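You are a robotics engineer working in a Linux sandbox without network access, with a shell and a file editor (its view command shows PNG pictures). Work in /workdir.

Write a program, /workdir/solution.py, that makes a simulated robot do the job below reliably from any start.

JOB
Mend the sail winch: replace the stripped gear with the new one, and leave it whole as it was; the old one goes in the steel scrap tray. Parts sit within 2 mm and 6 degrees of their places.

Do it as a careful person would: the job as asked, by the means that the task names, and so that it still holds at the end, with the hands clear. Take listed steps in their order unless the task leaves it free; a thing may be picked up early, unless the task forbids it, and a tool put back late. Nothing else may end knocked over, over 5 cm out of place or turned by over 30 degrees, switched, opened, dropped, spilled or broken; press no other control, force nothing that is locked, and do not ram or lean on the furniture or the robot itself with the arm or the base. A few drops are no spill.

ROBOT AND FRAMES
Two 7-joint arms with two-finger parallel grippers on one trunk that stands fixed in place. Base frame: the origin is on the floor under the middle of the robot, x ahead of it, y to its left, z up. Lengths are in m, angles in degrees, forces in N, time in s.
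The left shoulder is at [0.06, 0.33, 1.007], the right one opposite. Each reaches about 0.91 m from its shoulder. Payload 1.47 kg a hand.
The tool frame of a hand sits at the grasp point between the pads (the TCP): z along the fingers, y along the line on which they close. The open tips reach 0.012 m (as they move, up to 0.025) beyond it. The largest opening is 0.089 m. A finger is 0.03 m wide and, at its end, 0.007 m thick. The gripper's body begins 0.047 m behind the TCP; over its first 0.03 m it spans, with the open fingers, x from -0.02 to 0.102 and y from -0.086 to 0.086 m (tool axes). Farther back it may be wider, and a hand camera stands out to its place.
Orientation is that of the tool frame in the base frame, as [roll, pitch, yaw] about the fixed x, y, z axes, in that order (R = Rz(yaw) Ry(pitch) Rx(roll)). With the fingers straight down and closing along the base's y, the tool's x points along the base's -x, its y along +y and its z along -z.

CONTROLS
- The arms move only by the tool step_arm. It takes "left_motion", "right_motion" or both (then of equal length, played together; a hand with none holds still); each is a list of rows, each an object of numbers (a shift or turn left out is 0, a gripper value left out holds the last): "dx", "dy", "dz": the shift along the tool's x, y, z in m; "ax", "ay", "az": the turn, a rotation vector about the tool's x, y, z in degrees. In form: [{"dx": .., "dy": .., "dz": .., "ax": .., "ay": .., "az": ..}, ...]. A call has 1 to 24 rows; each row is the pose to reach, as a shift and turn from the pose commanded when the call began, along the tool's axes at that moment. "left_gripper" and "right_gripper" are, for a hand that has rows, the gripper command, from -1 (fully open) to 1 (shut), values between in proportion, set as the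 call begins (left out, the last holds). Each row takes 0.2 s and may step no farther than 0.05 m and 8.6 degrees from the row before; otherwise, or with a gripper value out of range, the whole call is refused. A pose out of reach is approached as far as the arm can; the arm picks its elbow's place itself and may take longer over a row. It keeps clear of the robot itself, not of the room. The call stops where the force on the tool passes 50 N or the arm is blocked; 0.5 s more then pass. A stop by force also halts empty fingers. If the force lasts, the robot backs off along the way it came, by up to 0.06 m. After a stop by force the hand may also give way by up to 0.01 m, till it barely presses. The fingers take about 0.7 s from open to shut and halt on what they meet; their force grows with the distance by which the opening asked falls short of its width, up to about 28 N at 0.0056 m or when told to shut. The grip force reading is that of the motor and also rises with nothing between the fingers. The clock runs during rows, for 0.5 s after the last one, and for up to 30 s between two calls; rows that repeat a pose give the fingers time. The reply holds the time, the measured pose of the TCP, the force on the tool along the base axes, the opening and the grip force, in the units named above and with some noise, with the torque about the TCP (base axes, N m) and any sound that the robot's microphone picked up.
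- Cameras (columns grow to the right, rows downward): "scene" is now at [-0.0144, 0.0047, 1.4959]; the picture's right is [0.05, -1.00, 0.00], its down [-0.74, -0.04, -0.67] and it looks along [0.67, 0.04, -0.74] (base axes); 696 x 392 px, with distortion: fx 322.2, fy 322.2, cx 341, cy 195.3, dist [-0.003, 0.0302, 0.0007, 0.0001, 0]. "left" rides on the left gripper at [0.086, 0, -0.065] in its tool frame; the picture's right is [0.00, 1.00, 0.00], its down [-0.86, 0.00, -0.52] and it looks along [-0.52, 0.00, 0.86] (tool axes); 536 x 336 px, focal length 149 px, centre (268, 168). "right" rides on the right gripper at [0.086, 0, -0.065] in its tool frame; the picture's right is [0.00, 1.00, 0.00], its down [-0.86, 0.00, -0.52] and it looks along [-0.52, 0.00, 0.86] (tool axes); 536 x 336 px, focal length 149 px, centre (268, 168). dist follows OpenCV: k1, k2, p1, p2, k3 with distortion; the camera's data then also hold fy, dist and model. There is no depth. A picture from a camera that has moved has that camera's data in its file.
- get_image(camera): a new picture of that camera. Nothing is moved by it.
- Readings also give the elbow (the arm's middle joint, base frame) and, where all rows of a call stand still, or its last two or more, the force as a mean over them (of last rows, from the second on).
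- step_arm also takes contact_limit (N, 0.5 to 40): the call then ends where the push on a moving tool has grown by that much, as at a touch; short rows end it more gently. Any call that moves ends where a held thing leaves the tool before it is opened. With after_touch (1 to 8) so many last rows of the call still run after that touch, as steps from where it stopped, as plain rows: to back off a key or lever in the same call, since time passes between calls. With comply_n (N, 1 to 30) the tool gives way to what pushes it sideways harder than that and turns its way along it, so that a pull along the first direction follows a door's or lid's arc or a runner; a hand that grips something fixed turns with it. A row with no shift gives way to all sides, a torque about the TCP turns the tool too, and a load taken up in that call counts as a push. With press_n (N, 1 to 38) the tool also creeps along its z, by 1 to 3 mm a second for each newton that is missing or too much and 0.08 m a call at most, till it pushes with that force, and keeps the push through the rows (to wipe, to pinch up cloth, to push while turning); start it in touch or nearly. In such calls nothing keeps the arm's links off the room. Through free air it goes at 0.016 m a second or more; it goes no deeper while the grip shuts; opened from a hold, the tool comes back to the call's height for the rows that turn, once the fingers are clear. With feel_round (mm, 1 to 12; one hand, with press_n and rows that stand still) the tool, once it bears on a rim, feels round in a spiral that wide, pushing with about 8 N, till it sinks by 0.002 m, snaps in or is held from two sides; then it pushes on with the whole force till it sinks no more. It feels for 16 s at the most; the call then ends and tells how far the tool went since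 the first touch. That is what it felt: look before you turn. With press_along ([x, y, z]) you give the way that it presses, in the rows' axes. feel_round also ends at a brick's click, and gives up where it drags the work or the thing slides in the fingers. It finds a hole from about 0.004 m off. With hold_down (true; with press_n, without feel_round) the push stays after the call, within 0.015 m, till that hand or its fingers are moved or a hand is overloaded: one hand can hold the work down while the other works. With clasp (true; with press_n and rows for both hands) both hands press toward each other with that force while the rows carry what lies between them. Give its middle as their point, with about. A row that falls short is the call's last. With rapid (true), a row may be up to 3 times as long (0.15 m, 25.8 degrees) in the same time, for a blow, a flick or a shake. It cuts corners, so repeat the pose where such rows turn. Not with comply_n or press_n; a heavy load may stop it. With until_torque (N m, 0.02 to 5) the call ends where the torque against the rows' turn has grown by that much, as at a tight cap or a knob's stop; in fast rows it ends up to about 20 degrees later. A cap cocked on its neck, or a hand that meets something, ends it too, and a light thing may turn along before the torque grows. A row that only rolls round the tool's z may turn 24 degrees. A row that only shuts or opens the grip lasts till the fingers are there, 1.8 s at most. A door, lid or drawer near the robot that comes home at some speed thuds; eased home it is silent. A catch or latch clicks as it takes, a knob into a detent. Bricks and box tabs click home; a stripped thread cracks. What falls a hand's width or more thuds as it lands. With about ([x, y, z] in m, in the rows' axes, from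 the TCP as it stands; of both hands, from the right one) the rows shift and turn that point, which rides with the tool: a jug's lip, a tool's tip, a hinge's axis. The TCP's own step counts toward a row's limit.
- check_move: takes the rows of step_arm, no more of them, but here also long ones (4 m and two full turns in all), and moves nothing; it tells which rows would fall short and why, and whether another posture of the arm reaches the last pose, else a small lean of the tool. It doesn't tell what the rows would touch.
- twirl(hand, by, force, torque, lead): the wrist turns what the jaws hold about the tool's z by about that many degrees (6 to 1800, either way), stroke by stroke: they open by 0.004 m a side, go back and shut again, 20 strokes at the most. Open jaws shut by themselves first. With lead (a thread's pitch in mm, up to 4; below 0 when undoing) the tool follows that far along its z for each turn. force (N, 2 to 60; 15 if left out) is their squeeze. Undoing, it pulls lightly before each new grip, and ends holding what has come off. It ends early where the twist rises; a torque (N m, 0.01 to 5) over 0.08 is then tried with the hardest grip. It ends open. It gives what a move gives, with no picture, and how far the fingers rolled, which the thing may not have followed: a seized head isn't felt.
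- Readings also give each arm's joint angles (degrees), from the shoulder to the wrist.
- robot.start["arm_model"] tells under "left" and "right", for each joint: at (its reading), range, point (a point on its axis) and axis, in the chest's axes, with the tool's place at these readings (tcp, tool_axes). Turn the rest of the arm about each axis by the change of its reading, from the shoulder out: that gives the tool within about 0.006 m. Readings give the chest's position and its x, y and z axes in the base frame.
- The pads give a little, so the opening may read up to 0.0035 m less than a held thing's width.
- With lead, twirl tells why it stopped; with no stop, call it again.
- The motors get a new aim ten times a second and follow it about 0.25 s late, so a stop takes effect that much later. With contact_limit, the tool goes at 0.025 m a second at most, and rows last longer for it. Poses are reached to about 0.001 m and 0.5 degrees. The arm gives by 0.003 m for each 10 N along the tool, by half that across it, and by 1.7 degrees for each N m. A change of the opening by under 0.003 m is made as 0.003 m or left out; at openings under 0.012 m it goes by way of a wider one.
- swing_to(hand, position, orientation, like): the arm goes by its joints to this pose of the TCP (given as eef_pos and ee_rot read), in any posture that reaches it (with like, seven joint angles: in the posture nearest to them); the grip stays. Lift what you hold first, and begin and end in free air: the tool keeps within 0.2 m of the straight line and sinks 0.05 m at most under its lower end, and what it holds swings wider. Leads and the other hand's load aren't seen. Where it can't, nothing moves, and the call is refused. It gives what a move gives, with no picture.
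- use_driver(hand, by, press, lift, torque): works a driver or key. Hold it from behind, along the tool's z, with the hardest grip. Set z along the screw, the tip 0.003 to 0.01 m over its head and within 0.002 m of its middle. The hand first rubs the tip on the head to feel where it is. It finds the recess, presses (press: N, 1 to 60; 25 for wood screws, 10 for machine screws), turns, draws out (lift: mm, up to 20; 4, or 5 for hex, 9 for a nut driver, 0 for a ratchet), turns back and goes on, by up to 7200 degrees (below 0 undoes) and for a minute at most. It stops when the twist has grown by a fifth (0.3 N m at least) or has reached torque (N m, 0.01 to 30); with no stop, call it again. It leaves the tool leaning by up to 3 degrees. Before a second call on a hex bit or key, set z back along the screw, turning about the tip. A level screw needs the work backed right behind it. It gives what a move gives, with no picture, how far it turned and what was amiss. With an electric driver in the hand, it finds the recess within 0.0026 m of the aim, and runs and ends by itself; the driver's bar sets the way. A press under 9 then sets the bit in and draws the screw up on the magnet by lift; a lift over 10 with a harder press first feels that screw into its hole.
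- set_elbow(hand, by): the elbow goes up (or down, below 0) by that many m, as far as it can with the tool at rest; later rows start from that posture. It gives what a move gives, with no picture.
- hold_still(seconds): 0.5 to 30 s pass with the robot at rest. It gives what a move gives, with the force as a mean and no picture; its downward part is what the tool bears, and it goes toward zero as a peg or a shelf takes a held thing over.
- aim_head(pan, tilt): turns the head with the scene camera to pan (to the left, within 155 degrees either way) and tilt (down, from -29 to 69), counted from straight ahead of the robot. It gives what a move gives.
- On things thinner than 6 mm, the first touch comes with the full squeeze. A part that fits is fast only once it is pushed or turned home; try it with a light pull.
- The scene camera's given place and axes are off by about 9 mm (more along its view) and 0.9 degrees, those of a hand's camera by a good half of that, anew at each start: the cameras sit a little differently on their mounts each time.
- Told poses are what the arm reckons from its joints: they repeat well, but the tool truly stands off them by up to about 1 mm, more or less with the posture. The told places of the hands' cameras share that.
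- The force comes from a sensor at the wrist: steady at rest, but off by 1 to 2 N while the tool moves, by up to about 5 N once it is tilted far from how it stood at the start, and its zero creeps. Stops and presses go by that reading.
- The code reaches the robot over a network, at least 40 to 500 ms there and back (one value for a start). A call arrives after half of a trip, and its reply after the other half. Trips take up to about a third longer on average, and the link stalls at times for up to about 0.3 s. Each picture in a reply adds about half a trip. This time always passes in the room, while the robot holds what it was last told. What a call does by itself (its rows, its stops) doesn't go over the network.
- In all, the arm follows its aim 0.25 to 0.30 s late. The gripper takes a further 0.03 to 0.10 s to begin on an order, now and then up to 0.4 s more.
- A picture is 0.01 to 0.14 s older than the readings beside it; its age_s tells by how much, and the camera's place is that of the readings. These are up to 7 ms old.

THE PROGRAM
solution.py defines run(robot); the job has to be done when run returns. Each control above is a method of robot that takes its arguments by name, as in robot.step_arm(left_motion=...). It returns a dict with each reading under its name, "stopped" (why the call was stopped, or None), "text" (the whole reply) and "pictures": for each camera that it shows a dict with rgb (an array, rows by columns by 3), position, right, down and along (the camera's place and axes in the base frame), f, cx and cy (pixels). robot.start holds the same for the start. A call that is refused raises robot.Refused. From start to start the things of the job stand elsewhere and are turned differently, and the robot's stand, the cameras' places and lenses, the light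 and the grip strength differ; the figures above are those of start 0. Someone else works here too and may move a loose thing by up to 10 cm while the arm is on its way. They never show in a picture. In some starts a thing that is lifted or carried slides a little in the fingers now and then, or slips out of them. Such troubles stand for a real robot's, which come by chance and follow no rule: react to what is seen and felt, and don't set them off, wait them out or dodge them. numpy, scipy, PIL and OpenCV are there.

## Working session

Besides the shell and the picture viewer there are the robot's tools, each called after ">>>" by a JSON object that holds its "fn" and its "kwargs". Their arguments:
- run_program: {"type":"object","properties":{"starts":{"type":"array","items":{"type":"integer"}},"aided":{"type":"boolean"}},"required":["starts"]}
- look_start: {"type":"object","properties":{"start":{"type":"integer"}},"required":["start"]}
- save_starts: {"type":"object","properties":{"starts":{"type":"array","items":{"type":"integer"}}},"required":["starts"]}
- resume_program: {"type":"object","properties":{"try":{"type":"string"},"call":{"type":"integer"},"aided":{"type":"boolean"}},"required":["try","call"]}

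Start 0 reads:
time: 0.0
left_eef_pos: [0.44, 0.1441, 1.0413]
left_ee_rot: [-180.0, 0.0, 180.0]
left_ft_force: [0.0, 0.0, 0.0]
left_torque: [0.0, 0.0, 0.0]
left_gripper_width: 0.0888
left_finger_force: 0.1
left_joint angles: [40.4, -11.2, -13.0, 116.3, -2.6, 74.6, -151.7]
left_elbow: [0.0619, 0.343, 1.3041]
right_eef_pos: [0.4026, -0.2278, 1.1018]
right_ee_rot: [179.9, 0.0, 179.9]
right_ft_force: [0.0, 0.0, 0.0]
right_torque: [0.0, 0.0, 0.0]
right_gripper_width: 0.0888
right_finger_force: 0.0
right_joint angles: [20.3, -23.0, -2.9, 117.3, -1.0, 85.6, -162.3]
right_elbow: [-0.001, -0.3551, 1.2973]
chest position: [-0.0, 0.0001, 1.0072]
chest axes: [[1.0, 0.0, 0.0], [0.0, 1.0, 0.0], [0.0, 0.0, 1.0]]
head pan, tilt: [3.1, 47.7]
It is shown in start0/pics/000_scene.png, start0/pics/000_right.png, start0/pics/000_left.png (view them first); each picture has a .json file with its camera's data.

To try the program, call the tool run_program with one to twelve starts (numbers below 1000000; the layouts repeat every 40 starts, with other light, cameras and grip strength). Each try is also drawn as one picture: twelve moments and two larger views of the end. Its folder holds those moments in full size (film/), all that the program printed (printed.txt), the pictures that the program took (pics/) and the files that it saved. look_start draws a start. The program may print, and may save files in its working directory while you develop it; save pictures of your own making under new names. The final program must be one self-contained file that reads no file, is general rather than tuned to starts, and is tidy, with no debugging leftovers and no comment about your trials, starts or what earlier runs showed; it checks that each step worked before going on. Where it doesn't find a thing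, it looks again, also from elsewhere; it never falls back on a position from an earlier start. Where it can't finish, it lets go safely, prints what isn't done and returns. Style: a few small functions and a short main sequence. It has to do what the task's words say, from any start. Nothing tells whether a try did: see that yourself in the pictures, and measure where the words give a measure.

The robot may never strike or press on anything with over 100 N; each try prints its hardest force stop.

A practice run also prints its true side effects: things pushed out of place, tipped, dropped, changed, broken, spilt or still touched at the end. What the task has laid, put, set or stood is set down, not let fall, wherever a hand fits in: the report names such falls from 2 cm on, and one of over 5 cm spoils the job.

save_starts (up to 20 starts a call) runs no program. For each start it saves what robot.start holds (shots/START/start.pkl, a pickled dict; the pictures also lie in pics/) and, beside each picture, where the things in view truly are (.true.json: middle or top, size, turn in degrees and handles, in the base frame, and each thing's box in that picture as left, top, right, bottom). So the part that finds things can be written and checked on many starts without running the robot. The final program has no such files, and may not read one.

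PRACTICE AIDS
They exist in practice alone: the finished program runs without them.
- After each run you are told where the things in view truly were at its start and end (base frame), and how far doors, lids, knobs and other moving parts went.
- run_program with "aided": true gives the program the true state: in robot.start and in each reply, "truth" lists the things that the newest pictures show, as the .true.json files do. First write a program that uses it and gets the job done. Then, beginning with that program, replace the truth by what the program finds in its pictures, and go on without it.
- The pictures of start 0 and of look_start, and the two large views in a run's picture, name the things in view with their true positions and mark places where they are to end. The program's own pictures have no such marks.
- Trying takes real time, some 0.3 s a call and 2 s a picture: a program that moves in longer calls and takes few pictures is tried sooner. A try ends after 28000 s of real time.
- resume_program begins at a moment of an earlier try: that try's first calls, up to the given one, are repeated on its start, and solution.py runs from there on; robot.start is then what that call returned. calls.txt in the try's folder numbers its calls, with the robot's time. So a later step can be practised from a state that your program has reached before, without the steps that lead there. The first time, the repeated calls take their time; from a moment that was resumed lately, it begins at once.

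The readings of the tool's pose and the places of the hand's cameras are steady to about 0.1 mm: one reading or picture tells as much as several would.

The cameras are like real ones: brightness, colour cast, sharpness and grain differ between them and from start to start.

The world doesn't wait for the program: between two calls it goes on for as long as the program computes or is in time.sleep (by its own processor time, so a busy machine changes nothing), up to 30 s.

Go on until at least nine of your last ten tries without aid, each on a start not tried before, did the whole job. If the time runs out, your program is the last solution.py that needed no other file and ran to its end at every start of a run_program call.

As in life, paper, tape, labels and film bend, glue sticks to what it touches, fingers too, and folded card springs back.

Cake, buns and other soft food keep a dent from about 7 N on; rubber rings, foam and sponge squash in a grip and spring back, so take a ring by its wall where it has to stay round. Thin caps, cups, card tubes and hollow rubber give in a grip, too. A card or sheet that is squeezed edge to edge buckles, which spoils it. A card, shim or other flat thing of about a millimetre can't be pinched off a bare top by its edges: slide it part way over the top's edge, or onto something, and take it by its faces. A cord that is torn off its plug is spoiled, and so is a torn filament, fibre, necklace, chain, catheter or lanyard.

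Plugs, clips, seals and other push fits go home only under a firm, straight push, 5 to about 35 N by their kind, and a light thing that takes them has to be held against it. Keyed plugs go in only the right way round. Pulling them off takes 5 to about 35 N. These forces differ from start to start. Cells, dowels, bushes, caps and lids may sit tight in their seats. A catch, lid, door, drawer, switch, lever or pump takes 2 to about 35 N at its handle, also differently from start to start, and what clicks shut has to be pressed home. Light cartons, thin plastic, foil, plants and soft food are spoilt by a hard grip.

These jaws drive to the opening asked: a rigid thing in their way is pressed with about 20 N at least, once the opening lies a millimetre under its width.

```bash
cd /workdir; ls -laR . | head -50; cat start0/pics/*.json; nproc; free -g; python3 -V; pip list 2>/dev/null
```

```text
.:
total 16
drwxr-xr-x  4 agent agent 4096 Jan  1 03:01 .
drwxr-xr-x 22 root  root  4096 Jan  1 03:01 ..
drwxr-xr-x  2 agent agent 4096 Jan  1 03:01 pics
drwxr-xr-x  3 agent agent 4096 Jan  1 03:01 start0

./pics:
total 8
drwxr-xr-x 2 agent agent 4096 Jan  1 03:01 .
drwxr-xr-x 4 agent agent 4096 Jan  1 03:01 ..

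./start0:
total 12
drwxr-xr-x 3 agent agent 4096 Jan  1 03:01 .
drwxr-xr-x 4 agent agent 4096 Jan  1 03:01 ..
drwxr-xr-x 2 agent agent 4096 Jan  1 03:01 pics

./start0/pics:
total 912
drwxr-xr-x 2 agent agent   4096 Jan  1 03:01 .
drwxr-xr-x 3 agent agent   4096 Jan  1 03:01 ..
-rw-r--r-- 1 agent agent    192 Jan  1  1970 000_left.json
-rw-r--r-- 1 agent agent 244693 Jan  1  1970 000_left.png
-rw-r--r-- 1 agent agent    195 Jan  1  1970 000_right.json
-rw-r--r-- 1 agent agent 290758 Jan  1  1970 000_right.png
-rw-r--r-- 1 agent agent    275 Jan  1  1970 000_scene.json
-rw-r--r-- 1 agent agent 374408 Jan  1  1970 000_scene.png
{"position": [0.3533, 0.1446, 1.106], "right": [-0.0, 1.0, 0.0002], "down": [0.8564, -0.0001, 0.5162], "along": [0.5162, 0.0002, -0.8564], "f": 148.7, "cx": 268.0, "cy": 168.0, "age_s": 0.024}{"position": [0.3166, -0.2275, 1.167], "right": [0.0015, 1.0, 0.0029], "down": [0.8562, -0.0029, 0.5167], "along": [0.5167, 0.0017, -0.8562], "f": 148.7, "cx": 268.0, "cy": 168.0, "age_s": 0.022}{"position": [-0.0144, 0.0047, 1.4959], "right": [0.0534, -0.9986, 0.0], "down": [-0.7382, -0.0395, -0.6734], "along": [0.6724, 0.036, -0.7393], "f": 322.2, "cx": 341.0, "cy": 195.3, "fy": 322.2, "dist": [-0.003, 0.0302, 0.0007, 0.0001, 0], "model": "radial", "age_s": 0.049}2
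               total        used        free      shared  buff/cache   available
Mem:               3           0           3           0           0           3
Swap:              0           0           0
Python 3.13.15
```

View /workdir/start0/pics/000_scene.png

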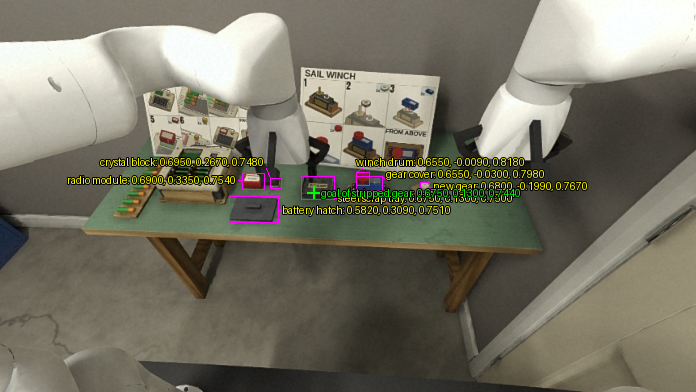

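View /workdir/start0/pics/000_right.png

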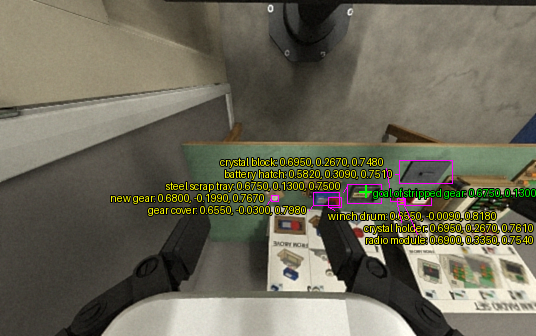

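View /workdir/start0/pics/000_left.png

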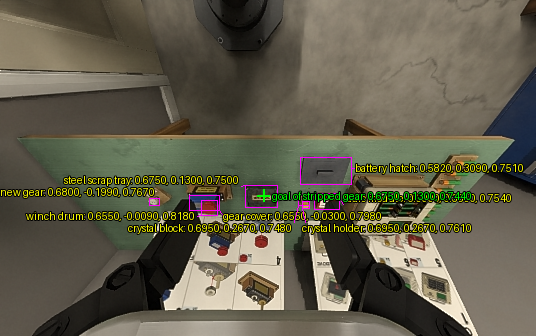

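>>> {"fn": "save_starts", "kwargs": {"starts": [0,1,2,3,4,5,6,7,8,9,10,11,12,13,14,15,16,17,18,19]}}

```text
shots/0: start.pkl, pics/000_scene.true.json, pics/000_right.true.json, pics/000_left.true.json
shots/1: start.pkl, pics/000_scene.true.json, pics/000_right.true.json, pics/000_left.true.json
shots/2: start.pkl, pics/000_scene.true.json, pics/000_right.true.json, pics/000_left.true.json
shots/3: start.pkl, pics/000_scene.true.json, pics/000_right.true.json, pics/000_left.true.json
shots/4: start.pkl, pics/000_scene.true.json, pics/000_right.true.json, pics/000_left.true.json
shots/5: start.pkl, pics/000_scene.true.json, pics/000_right.true.json, pics/000_left.true.json
shots/6: start.pkl, pics/000_scene.true.json, pics/000_right.true.json, pics/000_left.true.json
shots/7: start.pkl, pics/000_scene.true.json, pics/000_right.true.json, pics/000_left.true.json
shots/8: start.pkl, pics/000_scene.true.json, pics/000_right.true.json, pics/000_left.true.json
shots/9: start.pkl, pics/000_scene.true.json, pics/000_right.true.json, pics/000_left.true.json
shots/10: start.pkl, pics/000_scene.true.json, pics/000_right.true.json, pics/000_left.true.json
shots/11: start.pkl, pics/000_scene.true.json, pics/000_right.true.json, pics/000_left.true.json
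shots/12: start.pkl, pics/000_scene.true.json, pics/000_right.true.json, pics/000_left.true.json
shots/13: start.pkl, pics/000_scene.true.json, pics/000_right.true.json, pics/000_left.true.json
shots/14: start.pkl, pics/000_scene.true.json, pics/000_right.true.json, pics/000_left.true.json
shots/15: start.pkl, pics/000_scene.true.json, pics/000_right.true.json, pics/000_left.true.json
shots/16: start.pkl, pics/000_scene.true.json, pics/000_right.true.json, pics/000_left.true.json
shots/17: start.pkl, pics/000_scene.true.json, pics/000_right.true.json, pics/000_left.true.json
shots/18: start.pkl, pics/000_scene.true.json, pics/000_right.true.json, pics/000_left.true.json
shots/19: start.pkl, pics/000_scene.true.json, pics/000_right.true.json, pics/000_left.true.json
```

>>> {"fn": "look_start", "kwargs": {"start": 1}}

```text
time: 0.0
left_eef_pos: [0.4493, 0.1111, 1.0145]
left_ee_rot: [-180.0, 0.0, 180.0]
left_ft_force: [0.0, 0.0, 0.0]
left_torque: [0.0, 0.0, 0.0]
left_gripper_width: 0.0889
left_finger_force: 0.1
left_joint angles: [27.1, -5.9, 2.1, 115.6, 0.2, 70.3, -150.9]
left_elbow: [0.079, 0.3181, 1.304]
right_eef_pos: [0.3353, -0.2023, 1.1191]
right_ee_rot: [-179.8, 0.1, -180.0]
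right_ft_force: [0.0, 0.0, 0.0]
right_torque: [0.0, 0.0, 0.0]
right_gripper_width: 0.0889
right_finger_force: 0.2
right_joint angles: [47.5, -34.2, -14.9, 121.3, -8.5, 91.9, -145.2]
right_elbow: [-0.013, -0.4299, 1.2779]
chest position: [0.0002, -0.0002, 1.0072]
chest axes: [[1.0, 0.0, 0.0], [0.0, 1.0, 0.0], [0.0, 0.0, 1.0]]
head pan, tilt: [-12.1, 34.8]
pictures: runs/002_start1/pics/000_scene.png, runs/002_start1/pics/000_right.png, runs/002_start1/pics/000_left.png
```

```bash
cd /workdir; cat shots/0/pics/000_scene.true.json; echo; cat shots/0/pics/000_left.true.json; echo; python3 -c "
import pickle
d=pickle.load(open('shots/0/start.pkl','rb'))
for k,v in d.items():
    if k=='pictures':
        for c,p in v.items(): print(c,{a:(b if a!='rgb' else b.shape) for a,b in p.items()})
    else: print(k,repr(v))
"; python3 -c "import cv2,scipy,numpy;print(cv2.__version__,scipy.__version__,numpy.__version__)"; python3 -c "import matplotlib"
```

```text
{"time_s": 0.0, "things": [{"name": "new gear", "centre": [0.68, -0.199, 0.767], "size": [0.023, 0.023, 0.014], "yaw": -56.0, "tilt": 0, "foot_top_z": [0.76, 0.774], "box": [420, 182, 429, 189]}, {"name": "gear cover", "centre": [0.655, -0.03, 0.798], "size": [0.074, 0.036, 0.024], "yaw": -90.0, "tilt": 0, "foot_top_z": [0.786, 0.81], "box": [356, 176, 382, 190]}, {"name": "winch drum", "centre": [0.655, -0.009, 0.818], "size": [0.038, 0.038, 0.015], "yaw": -90.0, "tilt": 0, "foot_top_z": [0.811, 0.826], "box": [356, 172, 369, 185]}, {"name": "steel scrap tray", "top": [0.675, 0.13, 0.744], "size": [0.086, 0.066], "yaw": -90.0}, {"name": "battery hatch", "centre": [0.582, 0.309, 0.751], "size": [0.126, 0.084, 0.023], "yaw": -90.0, "tilt": 0, "foot_top_z": [0.74, 0.763], "box": [229, 196, 278, 222]}, {"name": "steel scrap tray",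 "centre": [0.675, 0.13, 0.75], "size": [0.096, 0.076, 0.02], "yaw": -90.0, "tilt": 0, "foot_top_z": [0.74, 0.76], "box": [301, 176, 334, 199]}, {"name": "crystal holder", "centre": [0.695, 0.267, 0.761], "size": [0.017, 0.012, 0.027], "yaw": -90.0, "tilt": 0, "foot_top_z": [0.748, 0.775]}, {"name": "crystal block", "centre": [0.695, 0.267, 0.748], "size": [0.03, 0.04, 0.016], "yaw": -90.0, "tilt": 0, "foot_top_z": [0.74, 0.756], "box": [270, 178, 281, 188]}, {"name": "radio module", "centre": [0.69, 0.335, 0.754], "size": [0.06, 0.044, 0.028], "yaw": -90.0, "tilt": 0, "foot_top_z": [0.74, 0.768], "box": [242, 173, 264, 189]}]}
{"time_s": 0.0, "things": [{"name": "new gear", "centre": [0.68, -0.199, 0.767], "size": [0.023, 0.023, 0.014], "yaw": -56.0, "tilt": 0, "foot_top_z": [0.76, 0.774], "box": [149, 198, 159, 205]}, {"name": "gear cover", "centre": [0.655, -0.03, 0.798], "size": [0.074, 0.036, 0.024], "yaw": -90.0, "tilt": 0, "foot_top_z": [0.786, 0.81], "box": [189, 195, 219, 210]}, {"name": "winch drum", "centre": [0.655, -0.009, 0.818], "size": [0.038, 0.038, 0.015], "yaw": -90.0, "tilt": 0, "foot_top_z": [0.811, 0.826], "box": [201, 200, 217, 215]}, {"name": "steel scrap tray", "top": [0.675, 0.13, 0.744], "size": [0.086, 0.066], "yaw": -90.0}, {"name": "battery hatch", "centre": [0.582, 0.309, 0.751], "size": [0.126, 0.084, 0.023], "yaw": -90.0, "tilt": 0, "foot_top_z": [0.74, 0.763], "box": [300, 157, 351, 184]}, {"name": "steel scrap tray", "centre": [0.675, 0.13, 0.75], "size": [0.096, 0.076, 0.02], "yaw": -90.0, "tilt": 0, "foot_top_z": [0.74, 0.76], "box": [245, 185, 277, 207]}, {"name": "crystal holder", "centre": [0.695, 0.267, 0.761], "size": [0.017, 0.012, 0.027], "yaw": -90.0, "tilt": 0, "foot_top_z": [0.748, 0.775], "box": [302, 201, 309, 208]}, {"name":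 "crystal block", "centre": [0.695, 0.267, 0.748], "size": [0.03, 0.04, 0.016], "yaw": -90.0, "tilt": 0, "foot_top_z": [0.74, 0.756], "box": [298, 194, 309, 205]}, {"name": "radio module", "centre": [0.69, 0.335, 0.754], "size": [0.06, 0.044, 0.028], "yaw": -90.0, "tilt": 0, "foot_top_z": [0.74, 0.768], "box": [314, 193, 339, 209]}]}
stopped None
text 'time: 0.0\nleft_eef_pos: [0.44, 0.1441, 1.0413]\nleft_ee_rot: [-180.0, 0.0, 180.0]\nleft_ft_force: [0.0, 0.0, 0.0]\nleft_torque: [0.0, 0.0, 0.0]\nleft_gripper_width: 0.0888\nleft_finger_force: 0.1\nleft_joint angles: [40.4, -11.2, -13.0, 116.3, -2.6, 74.6, -151.7]\nleft_elbow: [0.0619, 0.343, 1.3041]\nright_eef_pos: [0.4026, -0.2278, 1.1018]\nright_ee_rot: [179.9, 0.0, 179.9]\nright_ft_force: [0.0, 0.0, 0.0]\nright_torque: [0.0, 0.0, 0.0]\nright_gripper_width: 0.0888\nright_finger_force: 0.0\nright_joint angles: [20.3, -23.0, -2.9, 117.3, -1.0, 85.6, -162.3]\nright_elbow: [-0.001, -0.3551, 1.2973]\nchest position: [-0.0, 0.0001, 1.0072]\nchest axes: [[1.0, 0.0, 0.0], [0.0, 1.0, 0.0], [0.0, 0.0, 1.0]]\nhead pan, tilt: [3.1, 47.7]'
time 0.0
left_eef_pos [0.44, 0.1441, 1.0413]
left_ee_rot [-180.0, 0.0, 180.0]
left_ft_force [0.0, 0.0, 0.0]
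left_torque [0.0, 0.0, 0.0]
left_gripper_width 0.0888
left_finger_force 0.1
left_joint angles [40.4, -11.2, -13.0, 116.3, -2.6, 74.6, -151.7]
left_elbow [0.0619, 0.343, 1.3041]
right_eef_pos [0.4026, -0.2278, 1.1018]
right_ee_rot [179.9, 0.0, 179.9]
right_ft_force [0.0, 0.0, 0.0]
right_torque [0.0, 0.0, 0.0]
right_gripper_width 0.0888
right_finger_force 0.0
right_joint angles [20.3, -23.0, -2.9, 117.3, -1.0, 85.6, -162.3]
right_elbow [-0.001, -0.3551, 1.2973]
chest position [-0.0, 0.0001, 1.0072]
chest axes [[1.0, 0.0, 0.0], [0.0, 1.0, 0.0], [0.0, 0.0, 1.0]]
head pan, tilt [3.1, 47.7]
scene {'position': array([-0.0144,  0.0047,  1.4959]), 'right': array([ 0.0534, -0.9986,  0.    ]), 'down': array([-0.7382, -0.0395, -0.6734]), 'along': array([ 0.6724,  0.036 , -0.7393]), 'f': 322.2, 'cx': 341.0, 'cy': 195.3, 'fy': 322.2, 'dist': array([-0.003 ,  0.0302,  0.0007,  0.0001,  0.    ]), 'model': 'radial', 'age_s': 0.049, 'rgb': (392, 696, 3)}
right {'position': array([ 0.3166, -0.2275,  1.167 ]), 'right': array([0.0015, 1.    , 0.0029]), 'down': array([ 0.8562, -0.0029,  0.5167]), 'along': array([ 0.5167,  0.0017, -0.8562]), 'f': 148.7, 'cx': 268.0, 'cy': 168.0, 'age_s': 0.022, 'rgb': (336, 536, 3)}
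left {'position': array([0.3533, 0.1446, 1.106 ]), 'right': array([-0.e+00,  1.e+00,  2.e-04]), 'down': array([ 8.564e-01, -1.000e-04,  5.162e-01]), 'along': array([ 5.162e-01,  2.000e-04, -8.564e-01]), 'f': 148.7, 'cx': 268.0, 'cy': 168.0, 'age_s': 0.024, 'rgb': (336, 536, 3)}
arm_model {'left': {'at': [40.36, -11.23, -12.98, 116.35, -2.61, 74.61, -151.67], 'range': [[-175.0, 175.0], [-116.0, 118.0], [-175.0, 175.0], [-3.0, 181.0], [-175.0, 175.0], [-95.0, 178.0], [-175.0, 175.0]], 'point': [[0.06, 0.33, 0.0], [0.06, 0.33, 0.0], [0.0165, 0.3669, 0.2874], [0.0624, 0.3434, 0.2974], [0.3729, 0.1802, 0.2811], [0.3729, 0.1802, 0.2811], [0.4398, 0.1441, 0.1841]], 'axis': [[0.0, 0.0, -1.0], [0.6475, 0.762, 0.0], [0.1484, -0.1261, -0.9809], [0.4631, 0.8852, -0.0437], [-0.8489, 0.4572, 0.2653], [0.4743, 0.8804, 0.0002], [-0.0002, -0.0001, 1.0]], 'slides': [False, False, False, False, False, False, False], 'tcp': [0.4399, 0.1442, 0.0344], 'tool_axes': [[-1.0, -0.0003, -0.0002], [-0.0003, 1.0, 0.0001], [0.0002, 0.0001, -1.0]]}, 'right': {'at': [20.29, -23.0, -2.94, 117.33, -1.02, 85.58, -162.28], 'range': [[-175.0, 175.0], [-116.0, 118.0], [-175.0, 175.0], [-3.0, 181.0], [-175.0, 175.0], [-95.0, 178.0], [-175.0, 175.0]], 'point': [[0.06, -0.33, 0.0], [0.06, -0.33, 0.0], [-0.0474, -0.3697, 0.2697], [-0.0012, -0.3555, 0.2902], [0.3303, -0.2515, 0.3415], [0.3303, -0.2515, 0.3415], [0.4028, -0.2282, 0.2446]], 'axis': [[0.0, 0.0, 1.0], [-0.3468, 0.9379, 0.0], [-0.3665, -0.1355, 0.9205], [-0.3021, 0.9531, 0.02], [0.95, 0.3028, -0.0759], [-0.3035, 0.9528, 0.0022], [0.0005, 0.0025, -1.0]], 'slides': [False, False, False, False, False, False, False], 'tcp': [0.4028, -0.2278, 0.0948], 'tool_axes': [[-1.0, 0.001, -0.0005], [0.001, 1.0, 0.0025], [0.0005, 0.0025, -1.0]]}}
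4.12.0 1.16.1 2.3.5Traceback (most recent call last):
  File "<string>", line 1, in <module>
    import matplotlib
ModuleNotFoundError: No module named 'matplotlib'
```

View /workdir/runs/002_start1/pics/000_scene.png

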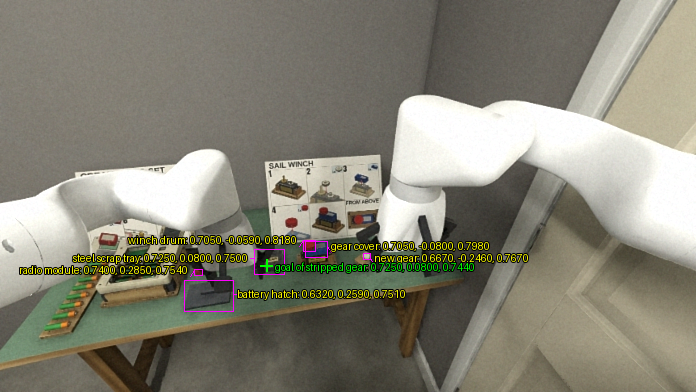

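>>> {"fn": "save_starts", "kwargs": {"starts": [20,21,22,23,24,25,26,27,28,29,30,31,32,33,34,35,36,37,38,39]}}

```text
shots/20: start.pkl, pics/000_scene.true.json, pics/000_right.true.json, pics/000_left.true.json
shots/21: start.pkl, pics/000_scene.true.json, pics/000_right.true.json, pics/000_left.true.json
shots/22: start.pkl, pics/000_scene.true.json, pics/000_right.true.json, pics/000_left.true.json
shots/23: start.pkl, pics/000_scene.true.json, pics/000_right.true.json, pics/000_left.true.json
shots/24: start.pkl, pics/000_scene.true.json, pics/000_right.true.json, pics/000_left.true.json
shots/25: start.pkl, pics/000_scene.true.json, pics/000_right.true.json, pics/000_left.true.json
shots/26: start.pkl, pics/000_scene.true.json, pics/000_right.true.json, pics/000_left.true.json
shots/27: start.pkl, pics/000_scene.true.json, pics/000_right.true.json, pics/000_left.true.json
shots/28: start.pkl, pics/000_scene.true.json, pics/000_right.true.json, pics/000_left.true.json
shots/29: start.pkl, pics/000_scene.true.json, pics/000_right.true.json, pics/000_left.true.json
shots/30: start.pkl, pics/000_scene.true.json, pics/000_right.true.json, pics/000_left.true.json
shots/31: start.pkl, pics/000_scene.true.json, pics/000_right.true.json, pics/000_left.true.json
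shots/32: start.pkl, pics/000_scene.true.json, pics/000_right.true.json, pics/000_left.true.json
shots/33: start.pkl, pics/000_scene.true.json, pics/000_right.true.json, pics/000_left.true.json
shots/34: start.pkl, pics/000_scene.true.json, pics/000_right.true.json, pics/000_left.true.json
shots/35: start.pkl, pics/000_scene.true.json, pics/000_right.true.json, pics/000_left.true.json
shots/36: start.pkl, pics/000_scene.true.json, pics/000_right.true.json, pics/000_left.true.json
shots/37: start.pkl, pics/000_scene.true.json, pics/000_right.true.json, pics/000_left.true.json
shots/38: start.pkl, pics/000_scene.true.json, pics/000_right.true.json, pics/000_left.true.json
shots/39: start.pkl, pics/000_scene.true.json, pics/000_right.true.json, pics/000_left.true.json
```

```bash
cd /workdir; cat > tab.py <<'E'
import json,pickle
for s in range(40):
    T={}
    for c in ['scene','left','right']:
        for t in json.load(open(f'shots/{s}/pics/000_{c}.true.json'))['things']:
            if 'centre' in t: T[t['name']]=t
    d=pickle.load(open(f'shots/{s}/start.pkl','rb'))
    o=f'{s:2d} '
    for n in ['gear cover','winch drum','new gear','steel scrap tray']:
        t=T.pop(n,None)
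        o+=f"{n[:5]} {t['centre']} {t['yaw']:.0f} | " if t else f'{n} none | '
    print(o, list(T))
    print('      ',d['left_eef_pos'],d['right_eef_pos'],d['head pan, tilt'],d['chest position'],d['left_ee_rot'],d['right_ee_rot'])
E
python3 tab.py
```

```text
 0 gear  [0.655, -0.03, 0.798] -90 | winch [0.655, -0.009, 0.818] -90 | new g [0.68, -0.199, 0.767] -56 | steel [0.675, 0.13, 0.75] -90 |  ['battery hatch', 'crystal holder', 'crystal block', 'radio module']
       [0.44, 0.1441, 1.0413] [0.4026, -0.2278, 1.1018] [3.1, 47.7] [-0.0, 0.0001, 1.0072] [-180.0, 0.0, 180.0] [179.9, 0.0, 179.9]
 1 gear  [0.705, -0.08, 0.798] -90 | winch [0.705, -0.059, 0.818] -90 | new g [0.667, -0.246, 0.767] -59 | steel [0.725, 0.08, 0.75] -90 |  ['battery hatch', 'crystal holder', 'crystal block', 'radio module']
       [0.4493, 0.1111, 1.0145] [0.3353, -0.2023, 1.1191] [-12.1, 34.8] [0.0002, -0.0002, 1.0072] [-180.0, 0.0, 180.0] [-179.8, 0.1, -180.0]
 2 gear  [0.655, -0.03, 0.798] -90 | winch [0.655, -0.009, 0.818] -90 | new g [0.595, -0.223, 0.767] -84 | steel [0.57, -0.113, 0.75] -139 |  ['peg block', 'battery hatch', 'crystal holder', 'crystal block', 'radio module']
       [0.4383, 0.1493, 1.0106] [0.4219, -0.1905, 1.0196] [-12.4, 49.5] [0.0001, -0.0, 1.0069] [-180.0, 0.0, 180.0] [180.0, 0.0, -180.0]
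 3 gear  [0.655, -0.08, 0.798] -90 | winch [0.655, -0.059, 0.818] -90 | new g [0.623, -0.24, 0.767] -115 | steel [0.675, 0.08, 0.75] -90 |  ['battery hatch', 'peg block', 'crystal holder', 'crystal block', 'radio module']
       [0.4347, 0.1568, 1.0198] [0.4471, -0.2925, 1.016] [-4.7, 46.4] [-0.0001, 0.0, 1.007] [-180.0, 0.0, 179.8] [180.0, 0.1, 180.0]
 4 gear  [0.705, -0.13, 0.798] -90 | winch [0.705, -0.109, 0.818] -90 | new g [0.621, -0.248, 0.767] -64 | steel [0.617, -0.077, 0.75] 4 |  ['peg block', 'battery hatch', 'crystal holder', 'crystal block', 'radio module']
       [0.4599, 0.0545, 1.0167] [0.4368, -0.3075, 1.0343] [-3.2, 48.3] [-0.0001, 0.0, 1.0071] [180.0, 0.0, -179.9] [180.0, 0.0, -180.0]
 5 gear  [0.655, -0.18, 0.798] -90 | winch [0.655, -0.159, 0.818] -90 | new g [0.636, -0.343, 0.767] -102 | steel [0.557, -0.183, 0.75] 112 |  ['peg block', 'battery hatch']
       [0.3862, 0.0655, 1.0926] [0.4189, -0.3724, 1.0375] [-14.5, 47.7] [-0.0, 0.0001, 1.0071] [-180.0, 0.0, -180.0] [-179.9, 0.0, -179.9]
 6 gear  [0.705, -0.13, 0.798] -90 | winch [0.705, -0.109, 0.818] -90 | new g [0.653, -0.311, 0.767] -123 | steel scrap tray none |  ['peg block', 'battery hatch']
       [0.374, 0.1171, 1.0926] [0.4053, -0.2239, 1.0679] [7.9, 37.4] [-0.0001, 0.0001, 1.007] [180.0, 0.1, -180.0] [180.0, 0.0, 180.0]
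 7 gear  [0.705, -0.13, 0.798] -90 | winch [0.705, -0.109, 0.818] -90 | new g [0.757, -0.251, 0.767] -129 | steel scrap tray none |  ['battery hatch']
       [0.3752, 0.1121, 1.0733] [0.4209, -0.3285, 1.0403] [-11.2, 45.6] [-0.0, 0.0, 1.007] [-180.0, 0.0, -180.0] [-180.0, 0.0, 180.0]
 8 gear  [0.52, 0.406, 0.798] -45 | winch [0.505, 0.421, 0.818] -45 | new g [0.648, 0.279, 0.767] -17 | steel [0.439, 0.489, 0.75] -121 |  ['crystal holder', 'crystal block', 'battery hatch', 'radio module']
       [0.3466, 0.539, 1.1195] [0.4628, 0.005, 1.063] [26.6, 50.4] [0.0, -0.0001, 1.0071] [180.0, 0.0, 179.9] [-180.0, 0.0, 180.0]
 9 gear  [0.655, -0.23, 0.798] -90 | winch [0.655, -0.209, 0.818] -90 | new g [0.599, -0.349, 0.767] -91 | steel [0.607, -0.129, 0.75] -158 |  ['battery hatch', 'crystal holder', 'crystal block', 'radio module', 'peg block']
       [0.4627, -0.0084, 1.072] [0.3436, -0.3093, 1.1046] [-22.8, 49.5] [0.0, -0.0001, 1.007] [-180.0, 0.0, 180.0] [180.0, 0.0, 180.0]
10 gear  [0.655, -0.23, 0.798] -90 | winch [0.655, -0.209, 0.818] -90 | new g [0.651, -0.431, 0.767] -104 | steel [0.563, -0.189, 0.75] 83 |  ['battery hatch', 'crystal holder', 'crystal block', 'radio module', 'peg block', 'cream radio set']
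       [0.4609, 0.0398, 1.0203] [0.4001, -0.4018, 1.0591] [-15.5, 48.5] [0.0001, -0.0001, 1.0068] [-180.0, 0.0, -180.0] [-179.9, 0.1, -179.9]
11 gear  [0.655, -0.13, 0.798] -90 | winch [0.655, -0.109, 0.818] -90 | new g [0.571, -0.249, 0.767] -62 | steel scrap tray none |  ['peg block', 'battery hatch']
       [0.3759, 0.1111, 1.1016] [0.3917, -0.2455, 1.078] [-13.6, 37.5] [-0.0001, -0.0001, 1.0071] [-180.0, 0.0, 180.0] [-180.0, -0.1, 179.9]
12 gear  [0.655, -0.13, 0.798] -90 | winch [0.655, -0.109, 0.818] -90 | new g [0.59, -0.3, 0.767] -63 | steel [0.565, -0.135, 0.75] -9 |  ['battery hatch', 'crystal holder', 'crystal block', 'radio module', 'peg block']
       [0.4557, 0.0804, 1.0153] [0.3865, -0.2549, 1.0811] [-40.8, 44.5] [-0.0, 0.0, 1.0068] [-180.0, 0.0, -180.0] [-179.9, 0.1, -180.0]
13 gear  [0.655, -0.13, 0.798] -90 | winch [0.655, -0.109, 0.818] -90 | new g [0.597, -0.225, 0.767] -115 | steel [0.675, 0.03, 0.75] -90 |  ['peg block', 'battery hatch', 'crystal holder', 'crystal block', 'radio module']
       [0.5162, 0.0775, 1.0834] [0.4011, -0.2312, 1.0369] [-14.6, 48.5] [-0.0001, -0.0001, 1.0069] [179.9, 0.0, 180.0] [-179.9, 0.1, 179.9]
14 gear  [0.705, -0.08, 0.798] -90 | winch [0.705, -0.059, 0.818] -90 | new g [0.638, -0.215, 0.767] -62 | steel [0.725, 0.08, 0.75] -90 |  ['battery hatch', 'peg block', 'crystal holder']
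       [0.4323, 0.1645, 1.0756] [0.4236, -0.1858, 1.0753] [-10.2, 47.5] [-0.0001, -0.0003, 1.007] [-180.0, 0.1, 179.9] [-180.0, 0.0, -179.9]
15 gear  [0.655, -0.18, 0.798] -90 | winch [0.655, -0.159, 0.818] -90 | new g [0.677, -0.319, 0.767] -68 | steel [0.675, -0.02, 0.75] -90 |  ['battery hatch', 'peg block', 'crystal holder', 'crystal block', 'radio module']
       [0.462, 0.0273, 1.0594] [0.4203, -0.3286, 1.0148] [-30.9, 45.8] [0.0, -0.0, 1.0069] [180.0, 0.0, -179.9] [-180.0, 0.0, -179.9]
16 gear  [0.655, -0.13, 0.798] -90 | winch [0.655, -0.109, 0.818] -90 | new g [0.572, -0.178, 0.767] -80 | steel scrap tray none |  ['peg block', 'battery hatch']
       [0.3733, 0.1189, 1.0967] [0.4383, -0.3044, 1.0098] [-10.8, 48.3] [0.0, 0.0, 1.0071] [-180.0, 0.0, -180.0] [179.9, 0.0, -179.9]
17 gear  [0.705, -0.08, 0.798] -90 | winch [0.705, -0.059, 0.818] -90 | new g [0.612, -0.137, 0.767] -107 | steel [0.725, 0.08, 0.75] -90 |  ['battery hatch', 'peg block', 'crystal holder', 'crystal block']
       [0.4412, 0.1395, 1.0609] [0.3877, -0.2527, 1.0626] [-9.4, 47.8] [0.0001, 0.0001, 1.007] [-180.0, 0.0, -180.0] [180.0, 0.1, -179.9]
18 gear  [0.655, -0.03, 0.798] -90 | winch [0.655, -0.009, 0.818] -90 | new g [0.557, -0.166, 0.767] -117 | steel scrap tray none |  ['peg block']
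       [0.3543, 0.1667, 1.1184] [0.4344, -0.2563, 1.0765] [3.8, 49.3] [0.0, 0.0001, 1.007] [-180.0, 0.0, -180.0] [-179.9, 0.0, -179.9]
19 gear  [0.626, 0.3, 0.798] -45 | winch [0.611, 0.315, 0.818] -45 | new g [0.726, 0.204, 0.767] -70 | steel [0.574, 0.218, 0.75] 77 |  ['crystal holder', 'crystal block', 'radio module', 'battery hatch', 'cream radio set', 'leaflet']
       [0.4366, 0.4876, 1.0247] [0.3906, -0.0306, 1.0869] [19.9, 47.1] [0.0001, 0.0001, 1.0069] [180.0, 0.0, -180.0] [180.0, 0.0, 179.9]
20 gear  [0.655, -0.03, 0.798] -90 | winch [0.655, -0.009, 0.818] -90 | new g [0.676, -0.22, 0.767] -73 | steel [0.667, 0.089, 0.75] 171 |  ['battery hatch', 'crystal holder', 'crystal block', 'radio module', 'peg block']
       [0.4412, 0.1396, 1.0313] [0.3946, -0.2422, 1.0807] [-8.7, 48.4] [-0.0002, -0.0, 1.007] [180.0, 0.0, 180.0] [-180.0, 0.0, 180.0]
21 gear  [0.655, -0.08, 0.798] -90 | winch [0.655, -0.059, 0.818] -90 | new g [0.65, -0.232, 0.767] -80 | steel [0.562, -0.089, 0.75] -156 |  ['peg block', 'battery hatch']
       [0.376, 0.1097, 1.1111] [0.4042, -0.2255, 1.0551] [-16.8, 51.6] [0.0, -0.0001, 1.007] [180.0, 0.0, 180.0] [180.0, 0.0, 180.0]
22 gear  [0.655, -0.08, 0.798] -90 | winch [0.655, -0.059, 0.818] -90 | new g [0.627, -0.278, 0.767] -83 | steel [0.675, 0.08, 0.75] -90 |  ['battery hatch', 'peg block', 'crystal holder', 'crystal block', 'radio module']
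       [0.4535, 0.093, 1.0278] [0.4034, -0.2266, 1.0467] [1.0, 49.3] [0.0, -0.0001, 1.0071] [-180.0, 0.0, -180.0] [-179.9, 0.0, -180.0]
23 gear  [0.705, -0.08, 0.798] -90 | winch [0.705, -0.059, 0.818] -90 | new g [0.625, -0.201, 0.767] -120 | steel [0.725, 0.08, 0.75] -90 |  ['battery hatch', 'peg block', 'crystal holder', 'crystal block']
       [0.4405, 0.1417, 1.066] [0.4098, -0.2143, 1.0823] [2.2, 46.7] [0.0, 0.0, 1.0069] [180.0, 0.0, -180.0] [180.0, 0.0, -180.0]
24 gear  [0.661, 0.336, 0.798] -45 | winch [0.646, 0.351, 0.818] -45 | new g [0.753, 0.236, 0.767] -39 | steel [0.605, 0.251, 0.75] -70 |  ['crystal holder', 'battery hatch', 'crystal block', 'radio module']
       [0.4488, 0.4438, 1.1141] [0.4616, -0.0248, 1.063] [21.0, 46.2] [-0.0001, 0.0, 1.0069] [180.0, -0.1, 180.0] [-180.0, -0.1, 180.0]
25 gear  [0.655, -0.03, 0.798] -90 | winch [0.655, -0.009, 0.818] -90 | new g [0.577, -0.214, 0.767] -94 | steel [0.675, 0.13, 0.75] -90 |  ['peg block', 'battery hatch', 'crystal holder', 'crystal block', 'radio module']
       [0.4353, 0.1577, 1.0323] [0.4328, -0.1644, 1.0394] [-7.1, 47.3] [-0.0002, 0.0001, 1.0069] [-179.9, 0.1, -179.9] [180.0, 0.0, 180.0]
26 gear  [0.705, -0.23, 0.798] -90 | winch [0.705, -0.209, 0.818] -90 | new g [0.701, -0.411, 0.767] -66 | steel scrap tray none |  ['battery hatch', 'peg block']
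       [0.3904, 0.0288, 1.0754] [0.4032, -0.3631, 1.0495] [-17.9, 44.7] [0.0, -0.0, 1.0071] [180.0, 0.0, -180.0] [-179.9, 0.0, 180.0]
27 gear  [0.697, 0.23, 0.798] -45 | winch [0.682, 0.245, 0.818] -45 | new g [0.781, 0.115, 0.767] -81 | steel [0.602, 0.191, 0.75] 106 |  ['battery hatch', 'crystal holder', 'radio module', 'crystal block', 'cream radio set', 'leaflet']
       [0.4277, 0.4206, 1.0228] [0.463, -0.0136, 1.0664] [18.0, 47.8] [-0.0001, -0.0001, 1.0068] [-180.0, 0.0, 179.9] [180.0, 0.0, 179.9]
28 gear  [0.705, -0.08, 0.798] -90 | winch [0.705, -0.059, 0.818] -90 | new g [0.653, -0.237, 0.767] -61 | steel [0.61, -0.065, 0.75] 60 |  ['battery hatch', 'crystal holder', 'crystal block', 'radio module']
       [0.4487, 0.1145, 1.0121] [0.3501, -0.1753, 1.1008] [-18.0, 52.3] [-0.0002, 0.0, 1.0071] [-179.9, 0.0, -179.9] [179.9, 0.1, 180.0]
29 gear  [0.655, -0.03, 0.798] -90 | winch [0.655, -0.009, 0.818] -90 | new g [0.685, -0.204, 0.767] -56 | steel [0.675, 0.13, 0.75] -90 |  ['battery hatch', 'crystal holder', 'crystal block', 'radio module']
       [0.4476, 0.1189, 1.0146] [0.3641, -0.1446, 1.0971] [-1.6, 45.4] [0.0, -0.0002, 1.0071] [180.0, 0.1, 180.0] [180.0, 0.1, -179.7]
30 gear  [0.655, -0.08, 0.798] -90 | winch [0.655, -0.059, 0.818] -90 | new g [0.571, -0.102, 0.767] -92 | steel [0.675, 0.08, 0.75] -90 |  ['battery hatch', 'crystal holder', 'crystal block', 'radio module', 'peg block']
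       [0.4275, 0.1771, 1.0543] [0.3565, -0.1616, 1.1046] [-3.5, 47.2] [-0.0001, -0.0001, 1.0069] [-180.0, 0.0, -180.0] [180.0, 0.1, 180.0]
31 gear  [0.626, 0.301, 0.798] -45 | winch [0.611, 0.315, 0.818] -45 | new g [0.715, 0.127, 0.767] -52 | steel [0.593, 0.202, 0.75] 104 |  ['battery hatch', 'crystal holder', 'crystal block', 'radio module', 'peg block', 'leaflet']
       [0.3954, 0.359, 1.0711] [0.4621, 0.0257, 1.0315] [10.5, 48.7] [-0.0001, -0.0, 1.0071] [-180.0, -0.1, 180.0] [-180.0, 0.0, -179.9]
32 gear  [0.655, -0.13, 0.798] -90 | winch [0.655, -0.109, 0.818] -90 | new g [0.6, -0.264, 0.767] -62 | steel [0.675, 0.03, 0.75] -90 |  ['peg block', 'battery hatch']
       [0.3885, 0.0487, 1.08] [0.432, -0.3134, 1.0506] [-14.4, 47.7] [0.0001, -0.0001, 1.0071] [-180.0, 0.0, -180.0] [-180.0, 0.0, 179.9]
33 gear  [0.655, -0.23, 0.798] -90 | winch [0.655, -0.209, 0.818] -90 | new g [0.592, -0.373, 0.767] -114 | steel [0.571, -0.234, 0.75] -97 |  ['battery hatch', 'crystal holder', 'peg block', 'crystal block', 'radio module', 'cream radio set']
       [0.4622, 0.0273, 1.0234] [0.4015, -0.3991, 1.0523] [-38.1, 45.7] [0.0001, 0.0001, 1.0069] [-180.0, 0.0, -180.0] [-180.0, 0.0, -179.9]
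34 gear  [0.705, -0.18, 0.798] -90 | winch [0.705, -0.159, 0.818] -90 | new g [0.661, -0.33, 0.767] -56 | steel [0.725, -0.02, 0.75] -90 |  ['battery hatch', 'crystal holder', 'radio module', 'crystal block', 'cream radio set']
       [0.4819, 0.1143, 1.0345] [0.3682, -0.2805, 1.1068] [-15.4, 45.2] [-0.0002, -0.0001, 1.0069] [-180.0, 0.0, 180.0] [179.9, 0.1, -179.9]
35 gear  [0.655, -0.03, 0.798] -90 | winch [0.655, -0.009, 0.818] -90 | new g [0.564, -0.146, 0.767] -125 | steel [0.675, 0.13, 0.75] -90 |  ['battery hatch', 'crystal holder', 'peg block', 'crystal block', 'radio module']
       [0.4338, 0.1601, 1.0181] [0.3669, -0.1366, 1.0845] [7.2, 49.9] [-0.0, 0.0001, 1.007] [180.0, 0.0, 179.9] [-180.0, 0.0, -180.0]
36 gear  [0.655, -0.08, 0.798] -90 | winch [0.655, -0.059, 0.818] -90 | new g [0.627, -0.266, 0.767] -101 | steel [0.675, 0.08, 0.75] -90 |  ['battery hatch', 'peg block', 'crystal holder', 'crystal block', 'radio module']
       [0.4521, 0.098, 1.0464] [0.3962, -0.2394, 1.0606] [-1.0, 46.6] [0.0, -0.0001, 1.0068] [-180.0, 0.0, -180.0] [-180.0, 0.0, 180.0]
37 gear  [0.705, -0.08, 0.798] -90 | winch [0.705, -0.059, 0.818] -90 | new g [0.664, -0.208, 0.767] -123 | steel scrap tray none |  ['peg block', 'battery hatch']
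       [0.3713, 0.1243, 1.075] [0.4189, -0.1965, 1.0884] [-9.8, 46.8] [0.0002, 0.0002, 1.007] [-179.9, 0.1, 179.9] [180.0, 0.0, -179.9]
38 gear  [0.655, -0.03, 0.798] -90 | winch [0.655, -0.009, 0.818] -90 | new g [0.627, -0.146, 0.767] -113 | steel [0.633, 0.082, 0.75] -172 |  ['peg block', 'battery hatch', 'crystal holder', 'crystal block']
       [0.4161, 0.2014, 1.086] [0.4182, -0.1978, 1.0547] [4.1, 48.5] [-0.0002, 0.0001, 1.0071] [-179.9, 0.0, 179.9] [-180.0, -0.1, 180.0]
39 gear  [0.705, -0.23, 0.798] -90 | winch [0.705, -0.209, 0.818] -90 | new g [0.658, -0.415, 0.767] -71 | steel [0.725, -0.07, 0.75] -90 |  ['battery hatch', 'crystal holder', 'crystal block', 'radio module', 'cream radio set']
       [0.5361, 0.0199, 1.0134] [0.3669, -0.2822, 1.0998] [-18.1, 38.7] [0.0002, 0.0001, 1.007] [-180.0, 0.0, -180.0] [-179.8, 0.2, -179.9]
```

```bash
cd /workdir; cat > m.py <<'E'
import pickle,cv2,numpy as np,sys
ims=[]
for s in range(12):
    d=pickle.load(open(f'shots/{s}/start.pkl','rb'))
    im=d['pictures']['scene']['rgb'][:,:,::-1].copy()
    cv2.putText(im,str(s),(5,20),0,.7,(0,255,255),2)
    ims.append(cv2.resize(im,(696,392)))
cv2.imwrite('m.png',np.vstack([np.hstack(ims[i*3:i*3+3]) for i in range(4)]))
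d=pickle.load(open(f'shots/0/start.pkl','rb'))
cv2.imwrite('z.png',cv2.resize(d['pictures']['scene']['rgb'][60:230,280:460,::-1],None,fx=6,fy=6,interpolation=cv2.INTER_CUBIC))
E
python3 m.py
```

```text
(no output)
```

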